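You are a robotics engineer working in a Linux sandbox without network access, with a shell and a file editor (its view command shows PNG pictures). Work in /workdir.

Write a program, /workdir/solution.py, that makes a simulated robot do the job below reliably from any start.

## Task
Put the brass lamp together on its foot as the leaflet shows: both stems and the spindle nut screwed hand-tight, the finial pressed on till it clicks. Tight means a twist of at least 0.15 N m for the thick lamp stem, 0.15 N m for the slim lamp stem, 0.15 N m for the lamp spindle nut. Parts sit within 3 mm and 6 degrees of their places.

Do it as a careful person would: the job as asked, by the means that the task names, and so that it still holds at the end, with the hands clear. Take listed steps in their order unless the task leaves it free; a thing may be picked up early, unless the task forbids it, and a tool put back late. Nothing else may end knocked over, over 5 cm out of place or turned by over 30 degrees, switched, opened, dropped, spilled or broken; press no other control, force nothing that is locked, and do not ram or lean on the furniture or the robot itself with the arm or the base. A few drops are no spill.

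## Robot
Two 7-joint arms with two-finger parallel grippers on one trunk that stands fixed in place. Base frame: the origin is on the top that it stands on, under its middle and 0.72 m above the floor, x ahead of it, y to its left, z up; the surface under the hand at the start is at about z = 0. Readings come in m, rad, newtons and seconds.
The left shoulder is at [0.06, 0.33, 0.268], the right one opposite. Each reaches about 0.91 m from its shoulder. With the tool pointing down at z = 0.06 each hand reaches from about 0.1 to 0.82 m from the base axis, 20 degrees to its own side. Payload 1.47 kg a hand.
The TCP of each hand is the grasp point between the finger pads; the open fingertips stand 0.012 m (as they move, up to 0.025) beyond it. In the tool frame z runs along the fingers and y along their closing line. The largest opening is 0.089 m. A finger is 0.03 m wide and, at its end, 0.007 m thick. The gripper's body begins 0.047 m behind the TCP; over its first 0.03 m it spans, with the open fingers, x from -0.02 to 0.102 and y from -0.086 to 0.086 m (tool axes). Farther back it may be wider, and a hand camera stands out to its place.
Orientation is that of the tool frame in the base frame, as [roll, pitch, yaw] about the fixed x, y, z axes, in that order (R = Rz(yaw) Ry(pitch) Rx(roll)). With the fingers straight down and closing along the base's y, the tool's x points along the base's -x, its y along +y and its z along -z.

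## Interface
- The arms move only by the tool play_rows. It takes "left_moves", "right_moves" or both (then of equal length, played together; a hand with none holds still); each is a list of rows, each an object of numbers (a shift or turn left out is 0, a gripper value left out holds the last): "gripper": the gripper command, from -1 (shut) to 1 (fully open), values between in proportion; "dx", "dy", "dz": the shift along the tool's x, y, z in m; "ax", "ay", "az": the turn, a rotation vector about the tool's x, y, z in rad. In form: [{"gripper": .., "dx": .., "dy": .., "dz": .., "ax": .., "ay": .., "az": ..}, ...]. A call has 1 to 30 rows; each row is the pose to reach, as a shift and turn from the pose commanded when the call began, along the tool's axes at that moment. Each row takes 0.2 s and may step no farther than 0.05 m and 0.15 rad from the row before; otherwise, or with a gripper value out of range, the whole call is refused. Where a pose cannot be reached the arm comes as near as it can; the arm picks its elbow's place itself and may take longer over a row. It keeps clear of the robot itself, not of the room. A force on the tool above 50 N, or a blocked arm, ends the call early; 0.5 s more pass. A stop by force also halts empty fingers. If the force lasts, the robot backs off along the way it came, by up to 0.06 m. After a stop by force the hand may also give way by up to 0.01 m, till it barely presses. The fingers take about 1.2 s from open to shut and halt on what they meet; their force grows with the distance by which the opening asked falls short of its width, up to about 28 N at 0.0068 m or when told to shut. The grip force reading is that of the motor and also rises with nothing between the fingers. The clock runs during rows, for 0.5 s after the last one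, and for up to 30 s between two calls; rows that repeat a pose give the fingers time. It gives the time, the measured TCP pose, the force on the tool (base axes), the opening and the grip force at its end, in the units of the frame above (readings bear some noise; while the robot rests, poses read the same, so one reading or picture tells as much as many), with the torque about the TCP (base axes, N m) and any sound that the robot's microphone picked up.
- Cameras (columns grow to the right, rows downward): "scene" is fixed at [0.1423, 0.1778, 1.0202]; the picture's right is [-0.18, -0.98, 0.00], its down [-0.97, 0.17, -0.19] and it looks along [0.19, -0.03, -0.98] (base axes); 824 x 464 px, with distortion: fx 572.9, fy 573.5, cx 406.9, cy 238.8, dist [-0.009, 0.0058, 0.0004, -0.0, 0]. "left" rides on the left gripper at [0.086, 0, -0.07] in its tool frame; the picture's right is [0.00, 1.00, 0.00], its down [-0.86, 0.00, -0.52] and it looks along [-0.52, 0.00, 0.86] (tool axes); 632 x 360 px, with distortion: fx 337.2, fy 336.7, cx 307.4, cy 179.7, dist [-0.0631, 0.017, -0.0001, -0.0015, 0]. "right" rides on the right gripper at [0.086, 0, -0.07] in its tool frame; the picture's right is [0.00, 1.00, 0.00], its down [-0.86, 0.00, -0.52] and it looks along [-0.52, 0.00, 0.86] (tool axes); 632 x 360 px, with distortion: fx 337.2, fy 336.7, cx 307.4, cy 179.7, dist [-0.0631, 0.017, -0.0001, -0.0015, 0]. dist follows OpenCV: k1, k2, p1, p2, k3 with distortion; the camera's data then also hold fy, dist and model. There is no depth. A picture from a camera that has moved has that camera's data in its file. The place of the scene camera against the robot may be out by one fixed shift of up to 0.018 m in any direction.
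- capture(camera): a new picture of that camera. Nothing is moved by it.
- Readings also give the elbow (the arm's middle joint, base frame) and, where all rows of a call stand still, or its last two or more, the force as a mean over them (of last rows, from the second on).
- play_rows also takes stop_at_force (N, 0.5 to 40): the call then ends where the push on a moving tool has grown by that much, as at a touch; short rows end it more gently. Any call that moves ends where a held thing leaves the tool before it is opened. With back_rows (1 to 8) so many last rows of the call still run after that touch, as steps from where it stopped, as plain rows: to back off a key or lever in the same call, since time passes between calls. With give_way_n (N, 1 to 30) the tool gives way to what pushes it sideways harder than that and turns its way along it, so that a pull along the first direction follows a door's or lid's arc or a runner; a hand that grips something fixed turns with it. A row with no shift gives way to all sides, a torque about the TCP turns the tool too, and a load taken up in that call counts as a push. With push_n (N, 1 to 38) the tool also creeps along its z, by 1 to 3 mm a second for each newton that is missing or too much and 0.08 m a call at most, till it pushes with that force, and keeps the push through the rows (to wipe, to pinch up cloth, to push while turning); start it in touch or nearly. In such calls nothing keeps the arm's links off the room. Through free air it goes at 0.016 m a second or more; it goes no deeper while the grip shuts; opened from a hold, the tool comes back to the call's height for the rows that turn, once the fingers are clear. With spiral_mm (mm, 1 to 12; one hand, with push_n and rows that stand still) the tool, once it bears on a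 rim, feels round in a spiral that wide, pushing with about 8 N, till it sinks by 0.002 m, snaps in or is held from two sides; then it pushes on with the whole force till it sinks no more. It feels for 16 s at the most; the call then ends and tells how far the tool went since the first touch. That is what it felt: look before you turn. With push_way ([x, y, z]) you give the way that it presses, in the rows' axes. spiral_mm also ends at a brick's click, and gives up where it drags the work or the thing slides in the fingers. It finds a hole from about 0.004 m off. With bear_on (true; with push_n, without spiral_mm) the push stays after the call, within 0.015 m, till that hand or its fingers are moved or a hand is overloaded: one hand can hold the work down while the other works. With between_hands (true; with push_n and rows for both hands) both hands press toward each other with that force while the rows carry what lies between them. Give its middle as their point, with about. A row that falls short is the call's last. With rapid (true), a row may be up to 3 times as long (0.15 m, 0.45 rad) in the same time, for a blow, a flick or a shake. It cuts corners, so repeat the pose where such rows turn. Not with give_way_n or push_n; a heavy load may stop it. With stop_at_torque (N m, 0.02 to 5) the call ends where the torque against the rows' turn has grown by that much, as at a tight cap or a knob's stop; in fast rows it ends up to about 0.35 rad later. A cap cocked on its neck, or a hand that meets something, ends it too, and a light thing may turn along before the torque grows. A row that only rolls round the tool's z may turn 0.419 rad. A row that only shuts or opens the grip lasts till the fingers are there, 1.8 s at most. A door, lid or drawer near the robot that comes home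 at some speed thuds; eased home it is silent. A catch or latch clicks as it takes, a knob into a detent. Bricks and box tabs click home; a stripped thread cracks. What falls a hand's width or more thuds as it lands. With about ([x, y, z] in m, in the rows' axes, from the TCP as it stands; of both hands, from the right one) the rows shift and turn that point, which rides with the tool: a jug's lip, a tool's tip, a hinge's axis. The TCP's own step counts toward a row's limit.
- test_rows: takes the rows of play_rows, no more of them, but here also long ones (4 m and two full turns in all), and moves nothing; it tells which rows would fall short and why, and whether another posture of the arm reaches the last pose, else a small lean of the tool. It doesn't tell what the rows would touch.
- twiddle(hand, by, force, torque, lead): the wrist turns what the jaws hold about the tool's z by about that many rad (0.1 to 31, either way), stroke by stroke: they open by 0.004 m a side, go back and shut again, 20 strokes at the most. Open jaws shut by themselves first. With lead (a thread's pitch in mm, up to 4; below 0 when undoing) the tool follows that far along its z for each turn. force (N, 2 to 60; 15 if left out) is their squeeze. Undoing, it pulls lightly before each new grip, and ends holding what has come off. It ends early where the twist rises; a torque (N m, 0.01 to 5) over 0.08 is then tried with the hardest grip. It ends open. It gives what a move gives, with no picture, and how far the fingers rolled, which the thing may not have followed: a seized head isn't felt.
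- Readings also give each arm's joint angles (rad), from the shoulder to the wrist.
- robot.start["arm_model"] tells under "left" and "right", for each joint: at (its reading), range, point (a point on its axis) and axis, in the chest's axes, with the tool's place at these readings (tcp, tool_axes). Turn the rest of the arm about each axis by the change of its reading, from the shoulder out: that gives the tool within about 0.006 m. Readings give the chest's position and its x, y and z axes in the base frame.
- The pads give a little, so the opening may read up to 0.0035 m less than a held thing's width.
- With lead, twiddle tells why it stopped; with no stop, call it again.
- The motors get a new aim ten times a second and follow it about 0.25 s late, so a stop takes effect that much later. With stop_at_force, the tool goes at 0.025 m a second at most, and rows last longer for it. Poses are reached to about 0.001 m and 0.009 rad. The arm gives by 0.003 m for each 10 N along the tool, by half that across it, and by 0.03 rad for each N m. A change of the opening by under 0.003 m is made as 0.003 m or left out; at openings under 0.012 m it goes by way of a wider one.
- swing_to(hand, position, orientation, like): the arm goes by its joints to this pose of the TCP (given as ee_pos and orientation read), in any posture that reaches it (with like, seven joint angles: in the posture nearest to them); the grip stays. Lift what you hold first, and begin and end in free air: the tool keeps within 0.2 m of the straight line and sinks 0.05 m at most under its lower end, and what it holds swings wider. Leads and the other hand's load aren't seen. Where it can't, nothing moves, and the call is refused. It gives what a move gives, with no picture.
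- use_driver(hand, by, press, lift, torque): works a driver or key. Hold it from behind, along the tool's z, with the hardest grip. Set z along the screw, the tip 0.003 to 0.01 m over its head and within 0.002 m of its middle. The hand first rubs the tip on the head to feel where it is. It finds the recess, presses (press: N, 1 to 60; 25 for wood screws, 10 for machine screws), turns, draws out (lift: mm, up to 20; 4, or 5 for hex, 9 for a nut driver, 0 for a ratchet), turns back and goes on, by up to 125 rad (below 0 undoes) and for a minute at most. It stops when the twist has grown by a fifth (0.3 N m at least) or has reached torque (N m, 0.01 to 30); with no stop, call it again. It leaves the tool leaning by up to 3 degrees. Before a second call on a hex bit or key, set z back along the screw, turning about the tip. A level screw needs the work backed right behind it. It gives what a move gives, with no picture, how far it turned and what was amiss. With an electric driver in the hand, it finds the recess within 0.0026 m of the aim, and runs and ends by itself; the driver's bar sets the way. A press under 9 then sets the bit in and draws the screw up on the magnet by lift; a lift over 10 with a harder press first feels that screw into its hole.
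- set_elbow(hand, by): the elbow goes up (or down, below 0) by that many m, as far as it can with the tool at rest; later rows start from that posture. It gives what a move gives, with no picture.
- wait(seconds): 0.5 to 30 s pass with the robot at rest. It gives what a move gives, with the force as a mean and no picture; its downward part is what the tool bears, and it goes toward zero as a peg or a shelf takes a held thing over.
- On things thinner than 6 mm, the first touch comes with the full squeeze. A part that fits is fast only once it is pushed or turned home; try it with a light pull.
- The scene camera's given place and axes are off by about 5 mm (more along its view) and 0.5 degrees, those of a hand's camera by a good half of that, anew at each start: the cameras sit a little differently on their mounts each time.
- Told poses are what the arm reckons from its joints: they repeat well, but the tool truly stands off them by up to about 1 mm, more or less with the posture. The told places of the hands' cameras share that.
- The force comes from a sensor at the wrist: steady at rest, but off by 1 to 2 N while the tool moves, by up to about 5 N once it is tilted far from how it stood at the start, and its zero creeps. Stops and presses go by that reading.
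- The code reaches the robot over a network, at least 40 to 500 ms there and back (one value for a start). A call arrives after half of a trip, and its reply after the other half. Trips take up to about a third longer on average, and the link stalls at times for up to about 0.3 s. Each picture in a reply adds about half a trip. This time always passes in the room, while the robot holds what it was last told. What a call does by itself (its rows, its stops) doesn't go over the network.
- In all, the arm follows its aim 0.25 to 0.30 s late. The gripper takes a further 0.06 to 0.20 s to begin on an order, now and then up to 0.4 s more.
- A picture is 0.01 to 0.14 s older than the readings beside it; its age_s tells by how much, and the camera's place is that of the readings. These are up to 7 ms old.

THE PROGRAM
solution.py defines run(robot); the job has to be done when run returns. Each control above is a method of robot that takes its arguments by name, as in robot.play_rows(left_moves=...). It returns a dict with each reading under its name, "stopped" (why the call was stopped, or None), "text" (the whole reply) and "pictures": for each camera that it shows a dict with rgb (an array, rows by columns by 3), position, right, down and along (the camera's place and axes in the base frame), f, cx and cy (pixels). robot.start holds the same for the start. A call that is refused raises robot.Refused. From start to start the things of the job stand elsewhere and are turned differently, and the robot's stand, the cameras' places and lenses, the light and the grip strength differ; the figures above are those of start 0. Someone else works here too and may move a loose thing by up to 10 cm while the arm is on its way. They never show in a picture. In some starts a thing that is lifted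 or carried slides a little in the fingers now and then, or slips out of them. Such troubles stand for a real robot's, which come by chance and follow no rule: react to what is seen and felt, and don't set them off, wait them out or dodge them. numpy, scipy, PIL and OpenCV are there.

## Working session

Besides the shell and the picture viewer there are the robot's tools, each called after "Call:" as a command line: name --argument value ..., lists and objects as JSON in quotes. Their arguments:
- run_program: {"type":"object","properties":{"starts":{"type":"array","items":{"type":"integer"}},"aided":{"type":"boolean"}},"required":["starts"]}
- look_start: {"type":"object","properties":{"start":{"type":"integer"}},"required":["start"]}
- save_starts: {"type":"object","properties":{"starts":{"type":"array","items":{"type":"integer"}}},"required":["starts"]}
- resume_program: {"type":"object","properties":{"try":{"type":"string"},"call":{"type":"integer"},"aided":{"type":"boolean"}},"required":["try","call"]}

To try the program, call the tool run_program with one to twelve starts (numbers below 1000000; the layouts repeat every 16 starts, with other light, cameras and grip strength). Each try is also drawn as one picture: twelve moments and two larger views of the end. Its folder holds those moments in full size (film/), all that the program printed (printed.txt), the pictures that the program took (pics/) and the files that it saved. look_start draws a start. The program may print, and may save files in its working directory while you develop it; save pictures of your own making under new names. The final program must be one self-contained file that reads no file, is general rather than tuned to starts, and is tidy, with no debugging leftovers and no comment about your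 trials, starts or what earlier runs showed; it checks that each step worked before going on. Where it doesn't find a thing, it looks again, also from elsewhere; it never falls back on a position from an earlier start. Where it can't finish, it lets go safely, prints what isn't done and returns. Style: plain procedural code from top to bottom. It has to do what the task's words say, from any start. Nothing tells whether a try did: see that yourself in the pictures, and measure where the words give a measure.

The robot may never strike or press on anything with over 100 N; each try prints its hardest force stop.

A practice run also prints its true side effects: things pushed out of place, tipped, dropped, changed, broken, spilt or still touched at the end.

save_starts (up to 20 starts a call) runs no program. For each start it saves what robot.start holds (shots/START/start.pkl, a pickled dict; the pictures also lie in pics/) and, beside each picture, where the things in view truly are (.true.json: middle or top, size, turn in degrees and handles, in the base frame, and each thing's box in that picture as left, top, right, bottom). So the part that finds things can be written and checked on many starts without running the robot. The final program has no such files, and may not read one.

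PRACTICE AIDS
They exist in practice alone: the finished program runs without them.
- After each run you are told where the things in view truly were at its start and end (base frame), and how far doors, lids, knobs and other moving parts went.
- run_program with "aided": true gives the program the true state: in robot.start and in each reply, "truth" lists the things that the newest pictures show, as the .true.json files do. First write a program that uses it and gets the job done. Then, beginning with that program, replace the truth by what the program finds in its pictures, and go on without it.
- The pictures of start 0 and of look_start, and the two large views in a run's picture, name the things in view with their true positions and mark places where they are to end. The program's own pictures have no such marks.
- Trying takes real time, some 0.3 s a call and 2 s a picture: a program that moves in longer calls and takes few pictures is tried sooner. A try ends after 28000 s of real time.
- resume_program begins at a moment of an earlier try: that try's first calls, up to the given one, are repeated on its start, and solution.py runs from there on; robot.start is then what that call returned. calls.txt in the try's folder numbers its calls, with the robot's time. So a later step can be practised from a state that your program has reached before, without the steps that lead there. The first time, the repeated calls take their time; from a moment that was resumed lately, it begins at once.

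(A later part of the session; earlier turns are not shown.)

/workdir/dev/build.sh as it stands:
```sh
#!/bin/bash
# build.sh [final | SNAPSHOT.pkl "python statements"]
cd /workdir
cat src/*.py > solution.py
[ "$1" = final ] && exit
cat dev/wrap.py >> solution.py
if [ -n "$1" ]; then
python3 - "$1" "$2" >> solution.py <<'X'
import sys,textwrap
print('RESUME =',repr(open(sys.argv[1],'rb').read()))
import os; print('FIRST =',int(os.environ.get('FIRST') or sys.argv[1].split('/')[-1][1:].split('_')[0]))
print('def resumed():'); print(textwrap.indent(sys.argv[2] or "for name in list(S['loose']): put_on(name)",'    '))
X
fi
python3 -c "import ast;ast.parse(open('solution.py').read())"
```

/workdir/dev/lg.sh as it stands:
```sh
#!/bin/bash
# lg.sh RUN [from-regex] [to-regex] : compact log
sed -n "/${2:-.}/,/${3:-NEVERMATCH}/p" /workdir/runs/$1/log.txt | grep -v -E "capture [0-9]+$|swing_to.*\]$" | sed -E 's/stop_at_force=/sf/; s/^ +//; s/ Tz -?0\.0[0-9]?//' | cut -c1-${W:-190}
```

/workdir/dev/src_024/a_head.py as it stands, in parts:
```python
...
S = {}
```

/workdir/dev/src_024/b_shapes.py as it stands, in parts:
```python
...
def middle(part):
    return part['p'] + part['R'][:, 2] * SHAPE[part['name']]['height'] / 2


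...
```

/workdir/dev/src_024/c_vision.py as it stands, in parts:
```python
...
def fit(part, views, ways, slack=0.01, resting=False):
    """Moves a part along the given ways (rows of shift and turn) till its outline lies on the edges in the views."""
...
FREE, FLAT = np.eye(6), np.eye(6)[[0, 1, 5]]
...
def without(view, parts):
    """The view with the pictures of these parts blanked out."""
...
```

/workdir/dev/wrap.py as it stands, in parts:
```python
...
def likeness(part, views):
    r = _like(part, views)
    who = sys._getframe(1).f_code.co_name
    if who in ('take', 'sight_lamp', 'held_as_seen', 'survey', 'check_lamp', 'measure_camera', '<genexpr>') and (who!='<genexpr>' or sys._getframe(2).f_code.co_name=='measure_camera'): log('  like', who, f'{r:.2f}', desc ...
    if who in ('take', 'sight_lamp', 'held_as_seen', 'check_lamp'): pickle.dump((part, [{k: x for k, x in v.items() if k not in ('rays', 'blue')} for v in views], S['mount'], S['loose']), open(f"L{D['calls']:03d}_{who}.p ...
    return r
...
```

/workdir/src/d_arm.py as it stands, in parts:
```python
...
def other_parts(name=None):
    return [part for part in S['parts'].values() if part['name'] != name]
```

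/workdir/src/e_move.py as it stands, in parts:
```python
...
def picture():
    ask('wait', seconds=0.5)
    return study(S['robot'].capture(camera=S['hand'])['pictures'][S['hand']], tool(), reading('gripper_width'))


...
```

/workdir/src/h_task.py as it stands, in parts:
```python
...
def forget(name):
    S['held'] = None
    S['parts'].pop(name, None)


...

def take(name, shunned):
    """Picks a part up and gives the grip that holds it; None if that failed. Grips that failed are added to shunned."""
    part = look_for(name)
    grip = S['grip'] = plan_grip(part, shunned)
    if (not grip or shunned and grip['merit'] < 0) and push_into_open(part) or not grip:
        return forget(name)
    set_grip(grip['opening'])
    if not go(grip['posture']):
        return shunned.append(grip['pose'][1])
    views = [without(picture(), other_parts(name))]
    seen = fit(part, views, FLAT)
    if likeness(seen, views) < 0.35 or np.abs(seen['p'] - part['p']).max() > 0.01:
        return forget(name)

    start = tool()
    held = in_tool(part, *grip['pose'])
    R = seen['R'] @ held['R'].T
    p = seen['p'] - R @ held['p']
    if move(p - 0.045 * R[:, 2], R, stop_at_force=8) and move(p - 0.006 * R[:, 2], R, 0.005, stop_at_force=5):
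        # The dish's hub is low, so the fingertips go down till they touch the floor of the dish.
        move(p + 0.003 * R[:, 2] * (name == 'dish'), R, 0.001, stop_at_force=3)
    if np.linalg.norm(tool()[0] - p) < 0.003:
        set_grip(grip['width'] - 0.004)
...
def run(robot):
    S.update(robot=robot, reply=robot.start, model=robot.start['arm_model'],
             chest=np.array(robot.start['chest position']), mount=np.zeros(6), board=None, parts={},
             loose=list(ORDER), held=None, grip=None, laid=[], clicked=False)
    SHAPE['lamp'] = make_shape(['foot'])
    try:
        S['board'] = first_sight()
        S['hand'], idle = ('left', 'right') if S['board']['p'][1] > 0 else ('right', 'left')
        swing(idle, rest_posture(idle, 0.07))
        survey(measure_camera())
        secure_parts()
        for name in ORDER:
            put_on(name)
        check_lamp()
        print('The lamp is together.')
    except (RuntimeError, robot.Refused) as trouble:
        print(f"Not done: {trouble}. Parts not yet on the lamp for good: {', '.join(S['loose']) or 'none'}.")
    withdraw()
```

```bash
cd /workdir; python3 - <<'E'
def rep(p,a,b):
    s=open(p).read(); assert s.count(a)==1,a; open(p,'w').write(s.replace(a,b))
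rep('src/h_task.py','''    views = [without(picture(), other_parts(name))]
    seen = fit(part, views, FLAT)
    if likeness(seen, views) < 0.35 or np.abs(seen['p'] - part['p']).max() > 0.01:
        return forget(name)

''','''    seen = seen_close(part)
    if not seen:
        return forget(name)

''')
rep('src/h_task.py','''def take(name, shunned):
''','''def seen_close(part):
    """The part as it shows from just before the grip; None if it doesn't seem to be where it was found."""
    views = [without(picture(), other_parts(part['name']))]
    seen = fit(part, views, FLAT)
    score = likeness(seen, views)
    if score > 0.35 and np.abs(seen['p'] - part['p']).max() < 0.01:
        return seen
    # At a flat angle brass mirrors the table and shows badly, so a place that a new search finds again is believed.
    found_again = any(np.linalg.norm(middle(part) - place) < 0.004 for place in S['doubted'])
    S['doubted'].append(middle(part))
    return part if found_again else None


def take(name, shunned):
''')
rep('src/h_task.py',"laid=[], clicked=False)","laid=[], doubted=[], clicked=False)")
rep('dev/wrap.py',"if who in ('take', 'sight_lamp', 'held_as_seen', 'survey',","who = {'seen_close': 'take'}.get(who, who)\n    if who in ('take', 'sight_lamp', 'held_as_seen', 'survey',")
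E
grep -h "like sight_lamp" runs/02[0125]*/log.txt | awk '{print $3}' | sort -n | head -5 | tr '\n' ' '; echo
for s in 168 169 171 175; do echo "== $s"; W=135 dev/lg.sh 025_start$s | grep -B7 "< take None" | grep -v -E "^--|gripper0|> take" | tail -7; done; echo == 174; grep -B8 -A5 "go FAILED" runs/025_start174/log.txt | cut -c1-170 | sed 's/^ *//'
```

```text
0.61 0.64 0.65 0.66 0.66 
== 168
291 t757 3xdx3.6,dy-3,dz13,ax-0.082,ay-0.053,az-0.11 sf8 [155.8 147.9 72.8] F 0.2 0.6 0.3 w55.8/0.0
292 t759 9xdz40 sf5 [149.9 173.4 41.7] F 0.1 0.9 0.0 w55.8/0.1
293 t761 6xdz5.8 sf3 [149.3 177.8 37.0] F 0.0 0.6 0.2 w55.8/0.0
294 t764 1xgripper-0.19 [149.1 176.7 37.9] F 0.3 0.1 1.3 w36.3/0.9
295 t766 1xgripper-0.28 [149.6 176.7 38.7] F 0.8 0.6 3.8 w32.0/12.1 STOP 1: the held thing left the tool
297 t768 4xdx-5.2,dy3.4,dz-58,ax0.082,ay0.056,az0.11 [151.5 141.3 83.3] F 0.1 0.5 0.3 w55.8/0.1
< take None
== 169
64 t122 9xdx-0.36,dz8.5 sf3 [429.0 370.3 36.7] F 0.0 0.0 0.4 w33.5/0.0 STOP 9: force
65 t124 1xgripper-0.48 [429.2 370.3 37.1] F 0.2 0.2 0.2 w26.9/18.6
66 t125 1xgripper-0.57 [429.2 370.3 37.1] F 0.2 -0.3 0.4 w26.9/27.5
67 t126 7xdz-40 sf15 [429.0 370.5 60.0] F 0.0 0.1 -0.1 w16.4/0.1 STOP 5: the held thing left the tool
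68 t128 1xgripper-0.26 [429.0 370.5 60.0] F 0.0 0.1 -0.1 w33.5/0.1
69 t129 3xdy0.77,dz-37 [428.8 369.4 97.0] F -0.1 -0.1 0.0 w33.5/0.0
< take None
== 171
420 t1282 1xgripper-0.1 [297.9 227.8 280.2] F 0.0 -0.3 0.1 w40.3/0.2
like take 0.85 finial mid [475.7 255.7 21.5] az -17 tilt 89.7 truth [478.0 256.0 22.0] tilt 90
424 t1289 1xdy-1.5,dz15,az-0.011 sf8 [490.0 247.9 82.6] F 0.3 -0.5 -0.1 w40.3/0.0
425 t1292 8xdy0.35,dz39 sf5 [482.4 251.4 54.8] F 0.0 -0.4 -0.1 w40.3/0.1 STOP 8: force
426 t1293 1xgripper-0.1 [482.6 251.4 55.2] F 0.1 -0.2 0.0 w40.3/0.1
427 t1295 3xdx-0.48,dy1.3,dz-43 [493.5 244.2 96.1] F 0.0 -0.3 -0.2 w40.3/0.0
< take None
== 175
206 t521 1xdx0.42,dz15 sf8 [312.6 471.4 78.6] F -0.3 -0.1 -0.5 w63.6/0.1
207 t524 8xdz39 sf5 [312.3 470.9 39.2] F 0.2 -0.1 -0.4 w63.6/0.1
208 t526 6xdy-0.31,dz6 sf3 [312.2 470.7 33.3] F 0.4 0.2 -0.2 w63.6/0.1
210 t528 1xgripper-0.034 [312.3 470.7 33.3] F -0.1 0.2 -0.3 w42.4/0.1
212 t532 4xdy-0.53,dz-60 [312.1 471.1 93.3] F -0.1 0.4 0.1 w63.6/0.0
< take None
== 174
182 t441 2xdx-2.2,dy0.64,dz15 stop_at_force=8 [318.4 340.3 78.0] F 1.2 -0.3 -0.5 Tz 0.0 w63.9/0.2
183 t443 8xdy0.54,dz39 stop_at_force=5 [318.6 340.1 38.6] F 1.0 -0.6 -0.6 Tz 0.01 w63.9/0.0
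184 t445 6xdy0.33,dz5.4 stop_at_force=3 [319.2 339.8 33.4] F 1.1 -0.5 -0.3 Tz 0.01 w63.9/0.0
185 t447 1xgripper0.056 [319.3 339.8 33.5] F 1.5 -0.4 -0.6 Tz 0.01 w49.5/16.0
186 t449 1xgripper-0.034 [319.0 339.7 33.6] F 0.4 -0.6 -0.2 Tz 0.01 w49.5/21.1
187 t451 7xdy-0.3,dz-40 stop_at_force=15 [318.7 339.9 73.8] F 1.1 -0.6 -2.3 Tz 0.0 w49.5/20.4
< take lamp merit 5.8 w 51 lean 0 roll 0
188 t452 swing_to [325.9 325.3 175.1] F 1.4 -0.2 0.8 Tz 0.01 w43.2/0.1 q [0.0, -0.7, 0.0, 2.8, -0.0, 1.0, -0.0] stopped: the held thing left the tool
go FAILED
> set_down
< set_down None
> take collar
189 t454 swing_to [442.0 343.0 313.4] F 0.9 -0.4 -0.2 Tz 0.04 w43.2/0.0 q [0.0, -0.5, 0.0, 2.4, -0.1, 1.1, 0.4]
190 t456 1xgripper1 [441.5 342.7 313.6] F 0.9 -0.4 -0.1 Tz 0.04 w88.5/0.0
```

```bash
cd /workdir; ls runs/025_start167/S*put_on*; f=$(ls runs/025_start167/S*put_on* | tail -1); dev/build.sh $f "S['doubted'] = []
put_on('bead')"; tail -4 solution.py
```

```text
runs/025_start167/S056_put_on.pkl
runs/025_start167/S075_put_on.pkl
runs/025_start167/S130_put_on.pkl
FIRST = 130
def resumed():
    S['doubted'] = []
    put_on('bead')
```

Call:
resume_program --try "025_start167" --call 130 --aided true

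```text
start 167: the program ran to its end; ended at 512 s after 124 calls; force stops 0; side effects: none; picture: runs/026_start167/film.png
truly, at the start (base frame, m): lamp drip dish middle [0.374, 0.459, 0.016], turned -153.0 degrees; round lamp bead middle [0.164, 0.422, 0.016], turned 103.0 degrees; flat lamp collar middle [0.259, 0.488, 0.014], turned -151.0 degrees; spouted oil bowl middle [0.481, 0.171, 0.018], turned 115.0 degrees; thick lamp stem middle [0.325, 0.173, 0.025], turned 128.0 degrees; slim lamp stem middle [0.138, 0.151, 0.013], turned -56.0 degrees; lamp spindle nut middle [0.212, 0.148, 0.022], turned 4.0 degrees; pointed lamp finial middle [0.413, 0.352, 0.023], turned -160.0 degrees; mug middle [0.383, 0.675, 0.124], turned -128.0 degrees; sugar bowl lid middle [0.55, 0.025, 0.076], turned -90.0 degrees; mug middle [0.314, 0.682, 0.124], turned -114.0 degrees; teaspoon middle [0.38, -0.01, 0.007], turned 93.0 degrees; teaspoon middle [0.42, -0.01, 0.007], turned 86.0 degrees; tea cup middle [0.473, 0.681, 0.116], turned -97.0 degrees; milk jug middle [0.48, -0.1, 0.05], turned 60.0 degrees; saucer middle [0.275, -0.005, 0.009], turned -90.0 degrees
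truly, at the end (base frame, m): lamp drip dish middle [0.3, 0.325, 0.05], turned -109.0 degrees; round lamp bead middle [0.301, 0.324, 0.116], turned -102.0 degrees; flat lamp collar middle [0.259, 0.488, 0.014], turned -151.0 degrees; spouted oil bowl middle [0.481, 0.171, 0.018], turned 115.0 degrees; thick lamp stem middle [0.301, 0.325, 0.097], turned 107.0 degrees; slim lamp stem middle [0.138, 0.151, 0.013], turned -56.0 degrees; lamp spindle nut middle [0.212, 0.15, 0.022], turned 79.0 degrees; pointed lamp finial middle [0.411, 0.354, 0.022], turned 149.0 degrees; lamp foot middle [0.301, 0.325, 0.034], turned -94.0 degrees; blue polishing board middle [0.342, 0.325, 0.005], turned -90.0 degrees; sponge middle [0.26, -0.305, 0.016]; tea bag middle [0.382, -0.225, 0.004], turned 24.0 degrees; saucer middle [0.275, -0.17, 0.009], turned -90.0 degrees; tea bag middle [0.415, -0.295, 0.004], turned -23.0 degrees; milk jug middle [0.48, -0.1, 0.05], turned 60.0 degrees; tea bag middle [0.46, -0.225, 0.004], turned -70.0 degrees
loose ['collar', 'slim stem', 'bowl', 'nut', 'finial'] calls 254 pics 28 t 512 cpu 22 rss 160
```

```bash
cd /workdir; dev/build.sh final; W=150 dev/lg.sh 026_start167 | grep -v -E "like survey|^(lamp|collar|finial|slim|nut|bowl) " | head -50
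```

```text
> put_on bead
> take bead
< plan_grip lay merit 3.9 w 38 lean 28 roll 2 pitch 70 of bead mid [165.5 420.3 16.7] az 177 tilt 42.0
132 t328 1xgripper0.17 [302.5 325.3 216.5] F 0.0 0.1 0.1 w51.7/0.0
like take 0.25 bead mid [159.3 421.0 16.7] az 177 tilt 42.0 truth [164.0 422.0 16.0] tilt 36
< take None
> take bead
138 t337 1xgripper1 [441.8 441.5 314.2] F -0.2 -0.1 -0.2 w88.8/0.1
> survey
< survey 
bead mid [165.0 421.3 16.5] az -175 tilt 40.7 truth [164.0 422.0 16.0] tilt 36
< plan_grip lay merit 4.0 w 38 lean 29 roll 0 pitch 70 of bead mid [165.0 421.3 16.5] az -175 tilt 40.7
172 t389 1xgripper0.17 [179.4 488.9 191.8] F 0.0 -0.2 0.0 w51.7/0.1
like take 0.25 bead mid [159.2 420.7 16.5] az 180 tilt 40.7 truth [164.0 422.0 16.0] tilt 36
176 t393 2xdy-0.42,dz15 sf8 [183.9 424.0 68.0] F -0.2 0.1 -0.1 w51.7/0.1
177 t395 8xdy0.38,dz38 sf5 [165.3 421.5 34.6] F -0.2 0.0 0.1 w51.7/0.1
178 t397 6xdz6 sf3 [162.6 420.9 29.8] F -0.2 0.2 0.4 w51.7/0.3
179 t398 1xgripper-0.22 [162.9 421.1 30.0] F -0.1 -0.3 0.5 w39.2/17.6
180 t400 1xgripper-0.31 [162.9 421.1 30.0] F -0.2 0.0 0.3 w39.2/27.0
181 t402 7xdx-20,dy0.4,dz-35 sf15 [162.6 420.8 69.6] F -0.1 0.0 -1.6 w39.2/27.6
< take lay merit 4.0 w 38 lean 29 roll 0
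> set_down
like held_as_seen 0.11 bead mid [161.2 420.6 58.5] az -175 tilt 40.6 truth [164.0 421.0 55.0] tilt 35
< held_as_seen base [17.8 -0.0 14.1] axis [-0.939  0.005 -0.343] -> base [17.8 -0.0 14.1] axis [-0.939  0.005 -0.343]
184 t405 swing_to [407.1 478.3 84.3] F 0.1 -1.3 0.2 w30.0/0.0 q [-0.2, 0.1, -0.0, 2.4, -0.5, 1.0, -0.7] stopped: the held thing left the tool
go FAILED
< set_down None
> take bead
186 t409 1xgripper1 [441.8 441.4 314.0] F -0.1 -0.4 0.0 w88.3/0.0
> survey
< survey 
bead mid [334.7 472.7 19.0] az 0 tilt 0.0 truth [334.0 474.0 19.0] tilt 180
< plan_grip lamp merit 5.8 w 38 lean 0 roll 0 pitch 0 of bead mid [334.7 472.7 19.0] az 0 tilt 0.0
204 t431 1xgripper0.17 [323.8 476.7 111.4] F 0.0 0.0 -0.1 w51.7/0.0
like take 0.85 bead mid [334.1 472.6 19.0] az 0 tilt 0.0 truth [334.0 474.0 19.0] tilt 180
208 t436 2xdx0.61,dy-0.71,dz15 sf8 [333.5 472.5 80.6] F 0.1 -0.1 0.3 w51.7/0.1
209 t438 8xdx-0.5,dy0.45,dz39 sf5 [333.9 472.4 42.2] F 0.0 -0.2 0.2 w51.7/0.1
210 t440 7xdz6.3 sf3 [334.4 472.6 35.7] F -0.2 -0.1 0.5 w51.7/0.1
211 t441 1xgripper-0.22 [334.4 472.7 35.7] F -0.3 -0.5 0.4 w38.8/18.7
212 t443 1xgripper-0.31 [334.4 472.7 35.8] F -0.2 -0.5 0.6 w38.8/27.8
213 t444 7xdz-40 sf15 [334.1 473.0 58.7] F -0.3 0.0 -0.3 w30.4/0.0 STOP 5: the held thing left the tool
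214 t445 1xgripper0.17 [333.9 472.9 59.0] F 0.0 -0.2 0.0 w52.4/0.1
215 t447 3xdx-0.87,dy0.39,dz-37 [335.0 472.8 96.1] F -0.4 0.0 0.2 w52.4/0.1
< take None
> take bead
217 t452 1xgripper1 [441.4 441.5 313.6] F -0.1 -0.5 0.2 w88.8/0.0
> survey
< survey 
bead mid [334.1 471.9 19.0] az 0 tilt 0.0 truth [333.0 473.0 19.0] tilt 180
< plan_grip lamp merit 5.8 w 38 lean 0 roll 0 pitch 0 of bead mid [334.1 471.9 19.0] az 0 tilt 0.0
```

```bash
cd /workdir; dev/build.sh final; python3 dev/lint.py | tail -2; python3 -c "import ast;ast.parse(open('solution.py').read())"; cp solution.py dev/final_027.py; md5sum solution.py; diff dev/final_024.py solution.py; ls runs | tail -3
```

```text
unused globals {'run'}
long []
feb37af2a470427284463ebb2ac40308  solution.py
1065a1066,1078
> def seen_close(part):
>     """The part as it shows from just before the grip; None if it doesn't seem to be where it was found."""
>     views = [without(picture(), other_parts(part['name']))]
>     seen = fit(part, views, FLAT)
>     score = likeness(seen, views)
>     if score > 0.35 and np.abs(seen['p'] - part['p']).max() < 0.01:
>         return seen
>     # At a flat angle brass mirrors the table and shows badly, so a place that a new search finds again is believed.
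>     found_again = any(np.linalg.norm(middle(part) - place) < 0.004 for place in S['doubted'])
>     S['doubted'].append(middle(part))
>     return part if found_again else None
> 
> 
1075,1077c1088,1089
<     views = [without(picture(), other_parts(name))]
<     seen = fit(part, views, FLAT)
<     if likeness(seen, views) < 0.35 or np.abs(seen['p'] - part['p']).max() > 0.01:
---
>     seen = seen_close(part)
>     if not seen:
1326c1338
<              loose=list(ORDER), held=None, grip=None, laid=[], clicked=False)
---
>              loose=list(ORDER), held=None, grip=None, laid=[], doubted=[], clicked=False)
025_start174
025_start175
026_start167
```

Call:
run_program --starts '[183,191,184,181,186,187,190,177,180,188,189,199]'

```text
start 183: the program ran to its end; ended at 1155 s after 436 calls; force stops 0; side effects: none; picture: runs/027_start183/film.png
truly, at the start (base frame, m): lamp drip dish middle [0.374, 0.459, 0.016], turned -153.0 degrees; round lamp bead middle [0.164, 0.422, 0.016], turned 103.0 degrees; flat lamp collar middle [0.259, 0.488, 0.014], turned -151.0 degrees; spouted oil bowl middle [0.481, 0.171, 0.018], turned 115.0 degrees; thick lamp stem middle [0.325, 0.173, 0.025], turned 128.0 degrees; slim lamp stem middle [0.138, 0.151, 0.013], turned -56.0 degrees; lamp spindle nut middle [0.212, 0.148, 0.022], turned 4.0 degrees; pointed lamp finial middle [0.413, 0.352, 0.023], turned -160.0 degrees; mug middle [0.383, 0.675, 0.124], turned -128.0 degrees; mug middle [0.314, 0.682, 0.124], turned -114.0 degrees; sugar bowl lid middle [0.55, 0.025, 0.076], turned -90.0 degrees; tea cup middle [0.473, 0.681, 0.116], turned -97.0 degrees; teaspoon middle [0.38, -0.01, 0.007], turned 93.0 degrees; teaspoon middle [0.42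, -0.01, 0.007], turned 86.0 degrees; milk jug middle [0.48, -0.1, 0.05], turned 60.0 degrees; sugar bowl middle [0.55, 0.025, 0.033], turned -90.0 degrees
truly, at the end (base frame, m): lamp drip dish middle [0.299, 0.329, 0.05], turned -107.0 degrees; spouted oil bowl middle [0.305, 0.328, 0.187], turned 83.0 degrees; lamp spindle nut middle [0.3, 0.329, 0.204], turned 175.0 degrees; pointed lamp finial middle [0.3, 0.329, 0.236], turned -135.0 degrees; sponge middle [0.26, -0.305, 0.016]; tea bag middle [0.382, -0.225, 0.004], turned 24.0 degrees; saucer middle [0.275, -0.17, 0.009], turned -90.0 degrees; tea bag middle [0.415, -0.295, 0.004], turned -23.0 degrees; milk jug middle [0.48, -0.1, 0.05], turned 60.0 degrees; tea bag middle [0.46, -0.225, 0.004], turned -70.0 degrees; lamp foot middle [0.3, 0.329, 0.034], turned -98.0 degrees; saucer middle [0.275, -0.005, 0.009], turned -90.0 degrees; blue polishing board middle [0.341, 0.329, 0.005], turned -90.0 degrees; teapot lid middle [0.651, -0.113, 0.11], turned 70.0 degrees; teaspoon middle [0.38, -0.01, 0.007], turned 93.0 degrees; teaspoon middle [0.42, -0.01, 0.007], turned 86.0 degrees
The lamp is together.

start 191: the program ran to its end; ended at 1196 s after 486 calls; force stops 0; side effects: none; picture: runs/027_start191/film.png
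truly, at the start (base frame, m): lamp drip dish middle [0.427, 0.47, 0.016], turned -90.0 degrees; round lamp bead middle [0.175, 0.43, 0.019], turned -35.0 degrees; flat lamp collar middle [0.313, 0.47, 0.014], turned -100.0 degrees; spouted oil bowl middle [0.42, 0.165, 0.018], turned 101.0 degrees; thick lamp stem middle [0.306, 0.184, 0.025], turned 171.0 degrees; slim lamp stem middle [0.199, 0.27, 0.022], turned 157.0 degrees; lamp spindle nut middle [0.19, 0.118, 0.022], turned 43.0 degrees; pointed lamp finial middle [0.423, 0.34, 0.022], turned -124.0 degrees; mug middle [0.383, 0.675, 0.124], turned -128.0 degrees; mug middle [0.314, 0.682, 0.124], turned -114.0 degrees; tea cup middle [0.473, 0.681, 0.116], turned -97.0 degrees; sugar bowl lid middle [0.55, 0.025, 0.076], turned -90.0 degrees; tea cup middle [0.547, 0.673, 0.116], turned -92.0 degrees; milk jug middle [0.48, -0.1, 0.05], turned 60.0 degrees; sugar bowl middle [0.55, 0.025, 0.033], turned -90.0 degrees; teapot lid middle [0.651, -0.113, 0.11], turned 70.0 degrees
truly, at the end (base frame, m): lamp drip dish middle [0.299, 0.328, 0.05], turned -93.0 degrees; spouted oil bowl middle [0.298, 0.331, 0.187], turned -175.0 degrees; thick lamp stem middle [0.299, 0.327, 0.097], turned -83.0 degrees; lamp spindle nut middle [0.299, 0.327, 0.204], turned 38.0 degrees; pointed lamp finial middle [0.299, 0.327, 0.236], turned -114.0 degrees; sponge middle [0.26, -0.305, 0.016]; tea bag middle [0.382, -0.225, 0.004], turned 24.0 degrees; saucer middle [0.275, -0.17, 0.009], turned -90.0 degrees; tea bag middle [0.415, -0.295, 0.004], turned -23.0 degrees; milk jug middle [0.48, -0.1, 0.05], turned 60.0 degrees; tea bag middle [0.46, -0.225, 0.004], turned -70.0 degrees; lamp foot middle [0.299, 0.327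, 0.034], turned -91.0 degrees; saucer middle [0.275, -0.005, 0.009], turned -90.0 degrees; blue polishing board middle [0.341, 0.326, 0.005], turned -90.0 degrees; teapot lid middle [0.651, -0.113, 0.11], turned 70.0 degrees; teaspoon middle [0.38, -0.01, 0.007], turned 93.0 degrees
The lamp is together.

start 184: the program ran to its end; ended at 1289 s after 485 calls; force stops 0; side effects: none; picture: runs/027_start184/film.png
truly, at the start (base frame, m): lamp drip dish middle [0.482, 0.35, 0.016], turned -123.0 degrees; round lamp bead middle [0.175, 0.363, 0.019], turned -167.0 degrees; flat lamp collar middle [0.289, 0.374, 0.014], turned 158.0 degrees; spouted oil bowl middle [0.481, 0.141, 0.018], turned 51.0 degrees; thick lamp stem middle [0.348, 0.127, 0.025], turned 25.0 degrees; slim lamp stem middle [0.247, 0.127, 0.022], turned 67.0 degrees; lamp spindle nut middle [0.154, 0.186, 0.014], turned 176.0 degrees; pointed lamp finial middle [0.555, 0.268, 0.01], turned -51.0 degrees; mug middle [0.314, 0.582, 0.124], turned -114.0 degrees; mug middle [0.383, 0.575, 0.124], turned -128.0 degrees; sugar bowl lid middle [0.55, -0.075, 0.076], turned -90.0 degrees; sugar bowl middle [0.55, -0.075, 0.033], turned -90.0 degrees; tea cup middle [0.472, 0.581, 0.116], turned -97.0 degrees; teaspoon middle [0.42, -0.11, 0.007], turned 86.0 degrees; lamp leaflet middle [0.665, 0.225, 0.133], turned -90.0 degrees; teaspoon middle [0.38, -0.11, 0.007], turned 93.0 degrees
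truly, at the end (base frame, m): lamp drip dish middle [0.301, 0.23, 0.05], turned -62.0 degrees; flat lamp collar middle [0.301, 0.23, 0.131], turned 159.0 degrees; spouted oil bowl middle [0.302, 0.226, 0.187], turned 25.0 degrees; thick lamp stem middle [0.301, 0.23, 0.097], turned -164.0 degrees; lamp spindle nut middle [0.301, 0.23, 0.204], turned -23.0 degrees; pointed lamp finial middle [0.301, 0.23, 0.236], turned 35.0 degrees; milk jug middle [0.48, -0.2, 0.05], turned 60.0 degrees; saucer middle [0.275, -0.27, 0.009], turned -90.0 degrees; tea bag middle [0.382, -0.325, 0.004], turned 24.0 degrees; sponge middle [0.26, -0.405, 0.016]; saucer middle [0.275, -0.105, 0.009], turned -90.0 degrees; tea bag middle [0.46, -0.325, 0.004], turned -70.0 degrees; teaspoon middle [0.38, -0.11, 0.007], turned 93.0 degrees; tea bag middle [0.415, -0.395, 0.004], turned -23.0 degrees; teaspoon middle [0.42, -0.11, 0.007], turned 86.0 degrees; sugar bowl lid middle [0.55, -0.075, 0.076], turned -90.0 degrees
The lamp is together.

start 181: the program ran to its end; ended at 1224 s after 483 calls; force stops 0; side effects: none; picture: runs/027_start181/film.png
truly, at the start (base frame, m): lamp drip dish middle [0.45, 0.362, 0.016], turned 47.0 degrees; round lamp bead middle [0.19, 0.406, 0.019], turned 112.0 degrees; flat lamp collar middle [0.328, 0.357, 0.014], turned 144.0 degrees; spouted oil bowl middle [0.502, 0.128, 0.018], turned -7.0 degrees; thick lamp stem middle [0.444, 0.008, 0.022], turned -6.0 degrees; slim lamp stem middle [0.137, 0.237, 0.013], turned -138.0 degrees; lamp spindle nut middle [0.174, 0.18, 0.021], turned 60.0 degrees; pointed lamp finial middle [0.416, 0.257, 0.022], turned -144.0 degrees; mug middle [0.383, 0.575, 0.124],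 turned -128.0 degrees; mug middle [0.314, 0.582, 0.124], turned -114.0 degrees; tea cup middle [0.473, 0.581, 0.116], turned -97.0 degrees; serving tray middle [0.45, 0.65, 0.1], turned -90.0 degrees; tea cup middle [0.547, 0.573, 0.116], turned -92.0 degrees; paper napkin middle [0.326, 0.699, 0.092], its own corners [[0.257, 0.766, 0.117], [0.254, 0.631, 0.114], [0.404, 0.631, 0.088], [0.404, 0.767, 0.088]], 100% lying open; sugar bowl lid middle [0.55, -0.075, 0.076], turned -90.0 degrees; mixture packet middle [0.483, 0.72, 0.108], turned 178.0 degrees
truly, at the end (base frame, m): lamp drip dish middle [0.297, 0.229, 0.05], turned 49.0 degrees; flat lamp collar middle [0.297, 0.228, 0.131], turned 111.0 degrees; spouted oil bowl middle [0.3, 0.225, 0.187], turned 56.0 degrees; thick lamp stem middle [0.297, 0.228, 0.097], turned 148.0 degrees; lamp spindle nut middle [0.297, 0.228, 0.204], turned 76.0 degrees; pointed lamp finial middle [0.297, 0.228, 0.236], turned 150.0 degrees; milk jug middle [0.48, -0.2, 0.05], turned 60.0 degrees; saucer middle [0.275, -0.27, 0.009], turned -90.0 degrees; tea bag middle [0.382, -0.325, 0.004], turned 24.0 degrees; sponge middle [0.26, -0.405, 0.016]; saucer middle [0.275, -0.105, 0.009], turned -90.0 degrees; tea bag middle [0.46, -0.325, 0.004], turned -70.0 degrees; teaspoon middle [0.38, -0.11, 0.007], turned 93.0 degrees; tea bag middle [0.415, -0.395, 0.004], turned -23.0 degrees; teaspoon middle [0.42, -0.11, 0.007], turned 86.0 degrees; sugar bowl lid middle [0.55, -0.075, 0.076], turned -90.0 degrees
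The lamp is together.

start 186: the program ran to its end; ended at 1145 s after 422 calls; force stops 0; side effects: none; picture: runs/027_start186/film.png
truly, at the start (base frame, m): lamp drip dish middle [0.419, 0.312, 0.016], turned 73.0 degrees; round lamp bead middle [0.233, 0.353, 0.019], turned -164.0 degrees; flat lamp collar middle [0.299, 0.273, 0.014], turned -96.0 degrees; spouted oil bowl middle [0.463, 0.002, 0.018], turned -15.0 degrees; thick lamp stem middle [0.203, 0.269, 0.025], turned 85.0 degrees; slim lamp stem middle [0.132, -0.08, 0.013], turned 49.0 degrees; lamp spindle nut middle [0.192, 0.129, 0.022], turned 39.0 degrees; pointed lamp finial middle [0.51, 0.336, 0.023], turned 4.0 degrees; mug middle [0.383, 0.525, 0.124], turned -128.0 degrees; tea cup middle [0.473, 0.531, 0.116], turned -97.0 degrees; mug middle [0.314, 0.532, 0.124], turned -114.0 degrees; tea cup middle [0.547, 0.523, 0.116], turned -92.0 degrees; serving tray middle [0.45, 0.6, 0.1], turned -90.0 degrees; sugar bowl lid middle [0.55, -0.125, 0.076], turned -90.0 degrees; lamp leaflet middle [0.665, 0.175, 0.133], turned -90.0 degrees; low stool middle [0.472, 0.605, 0.04], turned -97.0 degrees
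truly, at the end (base frame, m): lamp drip dish middle [0.3, 0.178, 0.05], turned 69.0 degrees; flat lamp collar middle [0.299, 0.179, 0.131], turned -163.0 degrees; spouted oil bowl middle [0.295, 0.178, 0.187], turned -94.0 degrees; thick lamp stem middle [0.3, 0.178, 0.097], turned 146.0 degrees; lamp spindle nut middle [0.3, 0.178, 0.204], turned 137.0 degrees; pointed lamp finial middle [0.3, 0.178, 0.236], turned 146.0 degrees; milk jug middle [0.48, -0.25, 0.05], turned 60.0 degrees; saucer middle [0.275, -0.32, 0.009], turned -90.0 degrees; saucer middle [0.275, -0.155, 0.009], turned -90.0 degrees; teaspoon middle [0.38, -0.16, 0.007], turned 93.0 degrees; tea bag middle [0.382, -0.375, 0.004], turned 24.0 degrees; teaspoon middle [0.42, -0.16, 0.007], turned 86.0 degrees; sugar bowl lid middle [0.55, -0.125, 0.076], turned -90.0 degrees; tea bag middle [0.46, -0.375, 0.004], turned -70.0 degrees; sponge middle [0.26, -0.455, 0.016]; tea bag middle [0.415, -0.445, 0.004], turned -23.0 degrees
The lamp is together.

start 187: the program ran to its end; ended at 1459 s after 552 calls; force stops 0; side effects: none; picture: runs/027_start187/film.png
truly, at the start (base frame, m): lamp drip dish middle [0.46, 0.357, 0.016], turned -154.0 degrees; round lamp bead middle [0.205, 0.409, 0.019], turned 67.0 degrees; flat lamp collar middle [0.283, 0.406, 0.014], turned -172.0 degrees; spouted oil bowl middle [0.456, 0.107, 0.018], turned -4.0 degrees; thick lamp stem middle [0.336, 0.079, 0.025], turned 104.0 degrees; slim lamp stem middle [0.159, 0.036, 0.016], turned 143.0 degrees; lamp spindle nut middle [0.256, 0.13, 0.022], turned 157.0 degrees; pointed lamp finial middle [0.478, 0.255, 0.022], turned -107.0 degrees; mug middle [0.383, 0.575, 0.124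], turned -128.0 degrees; mug middle [0.314, 0.582, 0.124], turned -114.0 degrees; tea cup middle [0.473, 0.581, 0.116], turned -97.0 degrees; tea cup middle [0.547, 0.573, 0.116], turned -92.0 degrees; serving tray middle [0.45, 0.65, 0.1], turned -90.0 degrees; sugar bowl lid middle [0.55, -0.075, 0.076], turned -90.0 degrees; paper napkin middle [0.326, 0.699, 0.092], its own corners [[0.257, 0.766, 0.117], [0.254, 0.631, 0.114], [0.404, 0.631, 0.088], [0.404, 0.767, 0.088]], 100% lying open; low stool middle [0.472, 0.655, 0.04], turned -97.0 degrees
truly, at the end (base frame, m): lamp drip dish middle [0.299, 0.228, 0.05], turned -108.0 degrees; spouted oil bowl middle [0.301, 0.224, 0.187], turned 25.0 degrees; thick lamp stem middle [0.299, 0.228, 0.097], turned 112.0 degrees; lamp spindle nut middle [0.299, 0.228, 0.204], turned 108.0 degrees; pointed lamp finial middle [0.299, 0.228, 0.236], turned -175.0 degrees; milk jug middle [0.48, -0.2, 0.05], turned 60.0 degrees; saucer middle [0.275, -0.27, 0.009], turned -90.0 degrees; tea bag middle [0.382, -0.325, 0.004], turned 24.0 degrees; sponge middle [0.26, -0.405, 0.016]; saucer middle [0.275, -0.105, 0.009], turned -90.0 degrees; tea bag middle [0.46, -0.325, 0.004], turned -70.0 degrees; teaspoon middle [0.38, -0.11, 0.007], turned 93.0 degrees; tea bag middle [0.415, -0.395, 0.004], turned -23.0 degrees; teaspoon middle [0.42, -0.11, 0.007], turned 86.0 degrees; sugar bowl lid middle [0.55, -0.075, 0.076], turned -90.0 degrees; lamp foot middle [0.299, 0.228, 0.034], turned -90.0 degrees
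The lamp is together.

start 190: the program ran to its end; ended at 1155 s after 467 calls; force stops 0; side effects: none; picture: runs/027_start190/film.png
truly, at the start (base frame, m): lamp drip dish middle [0.466, 0.363, 0.016], turned 25.0 degrees; round lamp bead middle [0.212, 0.338, 0.019], turned 134.0 degrees; flat lamp collar middle [0.319, 0.34, 0.014], turned -85.0 degrees; spouted oil bowl middle [0.384, 0.045, 0.018], turned 155.0 degrees; thick lamp stem middle [0.294, 0.033, 0.025], turned -88.0 degrees; slim lamp stem middle [0.161, 0.124, 0.016], turned -179.0 degrees; lamp spindle nut middle [0.151, 0.255, 0.013], turned 53.0 degrees; pointed lamp finial middle [0.506, 0.262, 0.023], turned -136.0 degrees; sugar bowl lid middle [0.55, -0.075, 0.076], turned -90.0 degrees; mug middle [0.314, 0.582, 0.124], turned -114.0 degrees; mug middle [0.383, 0.575, 0.124], turned -128.0 degrees; sugar bowl middle [0.55, -0.075, 0.033], turned -90.0 degrees; teaspoon middle [0.42, -0.11, 0.007], turned 86.0 degrees; teaspoon middle [0.38, -0.11, 0.007], turned 93.0 degrees; tea cup middle [0.473, 0.581, 0.116], turned -97.0 degrees; milk jug middle [0.48, -0.2, 0.05], turned 60.0 degrees
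truly, at the end (base frame, m): lamp drip dish middle [0.301, 0.223, 0.05], turned 61.0 degrees; flat lamp collar middle [0.301, 0.224, 0.131], turned -123.0 degrees; spouted oil bowl middle [0.297, 0.224, 0.187], turned -100.0 degrees; thick lamp stem middle [0.301, 0.223, 0.097], turned 126.0 degrees; lamp spindle nut middle [0.301, 0.223, 0.204], turned 132.0 degrees; pointed lamp finial middle [0.301, 0.223, 0.236], turned -133.0 degrees; milk jug middle [0.48, -0.2, 0.05], turned 60.0 degrees; saucer middle [0.275, -0.27, 0.009], turned -90.0 degrees; tea bag middle [0.382, -0.325, 0.004], turned 24.0 degrees; sponge middle [0.26, -0.405, 0.016]; saucer middle [0.275, -0.105, 0.009], turned -90.0 degrees; tea bag middle [0.46, -0.325, 0.004], turned -70.0 degrees; teaspoon middle [0.38, -0.11, 0.007], turned 93.0 degrees; tea bag middle [0.415, -0.395, 0.004], turned -23.0 degrees; teaspoon middle [0.42, -0.11, 0.007], turned 86.0 degrees; sugar bowl lid middle [0.55, -0.075, 0.076], turned -90.0 degrees
The lamp is together.

start 177: the program ran to its end; ended at 1177 s after 487 calls; force stops 0; side effects: none; picture: runs/027_start177/film.png
truly, at the start (base frame, m): lamp drip dish middle [0.427, 0.32, 0.016], turned -90.0 degrees; flat lamp collar middle [0.307, 0.335, 0.014], turned -90.0 degrees; spouted oil bowl middle [0.474, 0.088, 0.018], turned -113.0 degrees; thick lamp stem middle [0.212, 0.28, 0.025], turned 46.0 degrees; slim lamp stem middle [0.153, 0.111, 0.013], turned 84.0 degrees; lamp spindle nut middle [0.237, 0.041, 0.022], turned -122.0 degrees; pointed lamp finial middle [0.521, 0.187, 0.014], turned -115.0 degrees; mug middle [0.383, 0.525, 0.124], turned -128.0 degrees; mug middle [0.314, 0.532, 0.124],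 turned -114.0 degrees; tea cup middle [0.473, 0.531, 0.116], turned -97.0 degrees; serving tray middle [0.45, 0.6, 0.1], turned -90.0 degrees; tea cup middle [0.547, 0.523, 0.116], turned -92.0 degrees; paper napkin middle [0.325, 0.649, 0.092], its own corners [[0.257, 0.716, 0.117], [0.254, 0.581, 0.114], [0.404, 0.581, 0.088], [0.404, 0.717, 0.088]], 100% lying open; paper napkin middle [0.325, 0.649, 0.088], its own corners [[0.256, 0.717, 0.112], [0.254, 0.581, 0.109], [0.404, 0.582, 0.085], [0.404, 0.718, 0.085]], 97% lying open; mixture packet middle [0.483, 0.67, 0.108], turned 178.0 degrees; low stool middle [0.472, 0.605, 0.04], turned -97.0 degrees
truly, at the end (base frame, m): lamp drip dish middle [0.297, 0.181, 0.05], turned -96.0 degrees; spouted oil bowl middle [0.294, 0.183, 0.187], turned -130.0 degrees; thick lamp stem middle [0.298, 0.18, 0.097], turned 81.0 degrees; lamp spindle nut middle [0.298, 0.18, 0.204], turned 138.0 degrees; pointed lamp finial middle [0.298, 0.18, 0.236], turned 154.0 degrees; milk jug middle [0.48, -0.25, 0.05], turned 60.0 degrees; saucer middle [0.275, -0.32, 0.009], turned -90.0 degrees; saucer middle [0.275, -0.155, 0.009], turned -90.0 degrees; teaspoon middle [0.38, -0.16, 0.007], turned 93.0 degrees; tea bag middle [0.382, -0.375, 0.004], turned 24.0 degrees; teaspoon middle [0.42, -0.16, 0.007], turned 86.0 degrees; sugar bowl lid middle [0.55, -0.125, 0.076], turned -90.0 degrees; tea bag middle [0.46, -0.375, 0.004], turned -70.0 degrees; sponge middle [0.26, -0.455, 0.016]; tea bag middle [0.415, -0.445, 0.004], turned -23.0 degrees; teapot lid middle [0.651, -0.263, 0.11], turned 70.0 degrees
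The lamp is together.

start 180: the program ran to its end; ended at 1184 s after 444 calls; force stops 0; side effects: none; picture: runs/027_start180/film.png
truly, at the start (base frame, m): lamp drip dish middle [0.427, 0.37, 0.016], turned -90.0 degrees; round lamp bead middle [0.21, 0.399, 0.019], turned 66.0 degrees; flat lamp collar middle [0.328, 0.37, 0.014], turned 101.0 degrees; spouted oil bowl middle [0.458, 0.046, 0.018], turned 102.0 degrees; thick lamp stem middle [0.288, 0.127, 0.025], turned -28.0 degrees; slim lamp stem middle [0.181, 0.263, 0.022], turned 63.0 degrees; lamp spindle nut middle [0.156, 0.04, 0.012], turned 170.0 degrees; pointed lamp finial middle [0.538, 0.274, 0.01], turned -12.0 degrees; mug middle [0.314, 0.582, 0.124], turned -114.0 degrees; mug middle [0.383, 0.575, 0.124], turned -128.0 degrees; sugar bowl lid middle [0.55, -0.075, 0.076], turned -90.0 degrees; tea cup middle [0.473, 0.581, 0.116], turned -97.0 degrees; teaspoon middle [0.38, -0.11, 0.007], turned 93.0 degrees; teaspoon middle [0.42, -0.11, 0.007], turned 86.0 degrees; sugar bowl middle [0.55, -0.075, 0.033], turned -90.0 degrees; saucer middle [0.275, -0.105, 0.009], turned -90.0 degrees
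truly, at the end (base frame, m): lamp drip dish middle [0.302, 0.224, 0.05], turned 1.0 degrees; spouted oil bowl middle [0.305, 0.223, 0.187], turned 71.0 degrees; thick lamp stem middle [0.301, 0.225, 0.097], turned 167.0 degrees; lamp spindle nut middle [0.301, 0.225, 0.204], turned -146.0 degrees; pointed lamp finial middle [0.301, 0.225, 0.236], turned -133.0 degrees; milk jug middle [0.48, -0.2, 0.05], turned 60.0 degrees; saucer middle [0.275, -0.27, 0.009], turned -90.0 degrees; tea bag middle [0.382, -0.325, 0.004], turned 24.0 degrees; sponge middle [0.26, -0.405, 0.016]; saucer middle [0.275, -0.105, 0.009], turned -90.0 degrees; tea bag middle [0.46, -0.325, 0.004], turned -70.0 degrees; teaspoon middle [0.38, -0.11, 0.007], turned 93.0 degrees; tea bag middle [0.415, -0.395, 0.004], turned -23.0 degrees; teaspoon middle [0.42, -0.11, 0.007], turned 86.0 degrees; sugar bowl lid middle [0.55, -0.075, 0.076], turned -90.0 degrees; lamp foot middle [0.301, 0.225, 0.034], turned -91.0 degrees
The lamp is together.

start 188: the program ran to its end; ended at 1254 s after 422 calls; force stops 0; side effects: none; picture: runs/027_start188/film.png
truly, at the start (base frame, m): lamp drip dish middle [0.401, 0.37, 0.016], turned -20.0 degrees; round lamp bead middle [0.206, 0.279, 0.019], turned -164.0 degrees; flat lamp collar middle [0.288, 0.388, 0.014], turned -90.0 degrees; spouted oil bowl middle [0.464, 0.089, 0.018], turned 149.0 degrees; thick lamp stem middle [0.211, 0.395, 0.025], turned -21.0 degrees; slim lamp stem middle [0.128, 0.214, 0.013], turned 73.0 degrees; lamp spindle nut middle [0.18, 0.052, 0.022], turned -52.0 degrees; pointed lamp finial middle [0.526, 0.218, 0.014], turned -123.0 degrees; mug middle [0.383, 0.575, 0.124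], turned -128.0 degrees; mug middle [0.314, 0.582, 0.124], turned -114.0 degrees; tea cup middle [0.473, 0.581, 0.116], turned -97.0 degrees; sugar bowl lid middle [0.55, -0.075, 0.076], turned -90.0 degrees; tea cup middle [0.547, 0.573, 0.116], turned -92.0 degrees; sugar bowl middle [0.55, -0.075, 0.033], turned -90.0 degrees; serving tray middle [0.45, 0.65, 0.1], turned -90.0 degrees; teaspoon middle [0.42, -0.11, 0.007], turned 86.0 degrees
truly, at the end (base frame, m): lamp drip dish middle [0.298, 0.23, 0.05], turned 93.0 degrees; spouted oil bowl middle [0.294, 0.233, 0.187], turned -127.0 degrees; thick lamp stem middle [0.298, 0.23, 0.097], turned 137.0 degrees; lamp spindle nut middle [0.298, 0.23, 0.204], turned 147.0 degrees; pointed lamp finial middle [0.298, 0.23, 0.236], turned -133.0 degrees; milk jug middle [0.48, -0.2, 0.05], turned 60.0 degrees; saucer middle [0.275, -0.27, 0.009], turned -90.0 degrees; tea bag middle [0.382, -0.325, 0.004], turned 24.0 degrees; sponge middle [0.26, -0.405, 0.016]; saucer middle [0.275, -0.105, 0.009], turned -90.0 degrees; tea bag middle [0.46, -0.325, 0.004], turned -70.0 degrees; teaspoon middle [0.38, -0.11, 0.007], turned 93.0 degrees; tea bag middle [0.415, -0.395, 0.004], turned -23.0 degrees; teaspoon middle [0.42, -0.11, 0.007], turned 86.0 degrees; sugar bowl lid middle [0.55, -0.075, 0.076], turned -90.0 degrees; teapot lid middle [0.651, -0.213, 0.11], turned 70.0 degrees
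The lamp is together.

start 189: the program ran to its end; ended at 1310 s after 511 calls; force stops 0; side effects: none; picture: runs/027_start189/film.png
truly, at the start (base frame, m): lamp drip dish middle [0.5, 0.317, 0.016], turned 89.0 degrees; round lamp bead middle [0.194, 0.33, 0.019], turned -118.0 degrees; flat lamp collar middle [0.297, 0.286, 0.014], turned 52.0 degrees; spouted oil bowl middle [0.443, 0.094, 0.018], turned -166.0 degrees; thick lamp stem middle [0.348, -0.029, 0.025], turned -35.0 degrees; slim lamp stem middle [0.127, 0.157, 0.013], turned 12.0 degrees; lamp spindle nut middle [0.197, 0.007, 0.022], turned 145.0 degrees; pointed lamp finial middle [0.506, 0.228, 0.023], turned 128.0 degrees; mug middle [0.383, 0.525, 0.124], turned -128.0 degrees; tea cup middle [0.473, 0.531, 0.116], turned -97.0 degrees; mug middle [0.314, 0.532, 0.124], turned -114.0 degrees; tea cup middle [0.547, 0.523, 0.116], turned -92.0 degrees; serving tray middle [0.45, 0.6, 0.1], turned -90.0 degrees; low stool middle [0.472, 0.605, 0.04], turned -97.0 degrees; paper napkin middle [0.325, 0.649, 0.092], its own corners [[0.257, 0.716, 0.117], [0.254, 0.581, 0.114], [0.404, 0.581, 0.088], [0.404, 0.717, 0.088]], 100% lying open; mixture packet middle [0.483, 0.67, 0.108], turned 178.0 degrees
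truly, at the end (base frame, m): lamp drip dish middle [0.302, 0.185, 0.05], turned 78.0 degrees; spouted oil bowl middle [0.298, 0.185, 0.187], turned -103.0 degrees; thick lamp stem middle [0.303, 0.184, 0.097], turned 147.0 degrees; lamp spindle nut middle [0.303, 0.184, 0.204], turned 113.0 degrees; pointed lamp finial middle [0.303, 0.184, 0.236], turned 141.0 degrees; milk jug middle [0.48, -0.25, 0.05], turned 60.0 degrees; saucer middle [0.275, -0.32, 0.009], turned -90.0 degrees; saucer middle [0.275, -0.155, 0.009], turned -90.0 degrees; teaspoon middle [0.38, -0.16, 0.007], turned 93.0 degrees; tea bag middle [0.382, -0.375, 0.004], turned 24.0 degrees; teaspoon middle [0.42, -0.16, 0.007], turned 86.0 degrees; sugar bowl lid middle [0.55, -0.125, 0.076], turned -90.0 degrees; tea bag middle [0.46, -0.375, 0.004], turned -70.0 degrees; sponge middle [0.26, -0.455, 0.016]; tea bag middle [0.415, -0.445, 0.004], turned -23.0 degrees; teapot lid middle [0.651, -0.263, 0.11], turned 70.0 degrees
The lamp is together.

start 199: the program ran to its end; ended at 1168 s after 460 calls; force stops 0; side effects: none; picture: runs/027_start199/film.png
truly, at the start (base frame, m): lamp drip dish middle [0.374, 0.459, 0.016], turned -153.0 degrees; flat lamp collar middle [0.259, 0.488, 0.014], turned -151.0 degrees; spouted oil bowl middle [0.481, 0.171, 0.018], turned 115.0 degrees; thick lamp stem middle [0.325, 0.173, 0.025], turned 128.0 degrees; slim lamp stem middle [0.138, 0.151, 0.013], turned -56.0 degrees; lamp spindle nut middle [0.212, 0.148, 0.022], turned 4.0 degrees; pointed lamp finial middle [0.413, 0.352, 0.023], turned -160.0 degrees; mug middle [0.383, 0.675, 0.124], turned -128.0 degrees; mug middle [0.314, 0.682, 0.124], turned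 -114.0 degrees; sugar bowl lid middle [0.55, 0.025, 0.076], turned -90.0 degrees; teaspoon middle [0.38, -0.01, 0.007], turned 93.0 degrees; teaspoon middle [0.42, -0.01, 0.007], turned 86.0 degrees; tea cup middle [0.472, 0.681, 0.116], turned -97.0 degrees; milk jug middle [0.48, -0.1, 0.05], turned 60.0 degrees; sugar bowl middle [0.55, 0.025, 0.033], turned -90.0 degrees; saucer middle [0.275, -0.005, 0.009], turned -90.0 degrees
truly, at the end (base frame, m): lamp drip dish middle [0.295, 0.324, 0.05], turned 60.0 degrees; flat lamp collar middle [0.295, 0.324, 0.131], turned -156.0 degrees; spouted oil bowl middle [0.299, 0.324, 0.187], turned 84.0 degrees; thick lamp stem middle [0.295, 0.325, 0.097], turned 102.0 degrees; lamp spindle nut middle [0.295, 0.325, 0.204], turned 163.0 degrees; pointed lamp finial middle [0.295, 0.325, 0.236], turned -151.0 degrees; sponge middle [0.26, -0.305, 0.016]; tea bag middle [0.382, -0.225, 0.004], turned 24.0 degrees; saucer middle [0.275, -0.17, 0.009], turned -90.0 degrees; tea bag middle [0.415, -0.295, 0.004], turned -23.0 degrees; milk jug middle [0.48, -0.1, 0.05], turned 60.0 degrees; tea bag middle [0.46, -0.225, 0.004], turned -70.0 degrees; lamp foot middle [0.295, 0.325, 0.034], turned -88.0 degrees; saucer middle [0.275, -0.005, 0.009], turned -90.0 degrees; blue polishing board middle [0.338, 0.324, 0.005], turned -90.0 degrees; teapot lid middle [0.651, -0.113, 0.11], turned 70.0 degrees
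The lamp is together.
```

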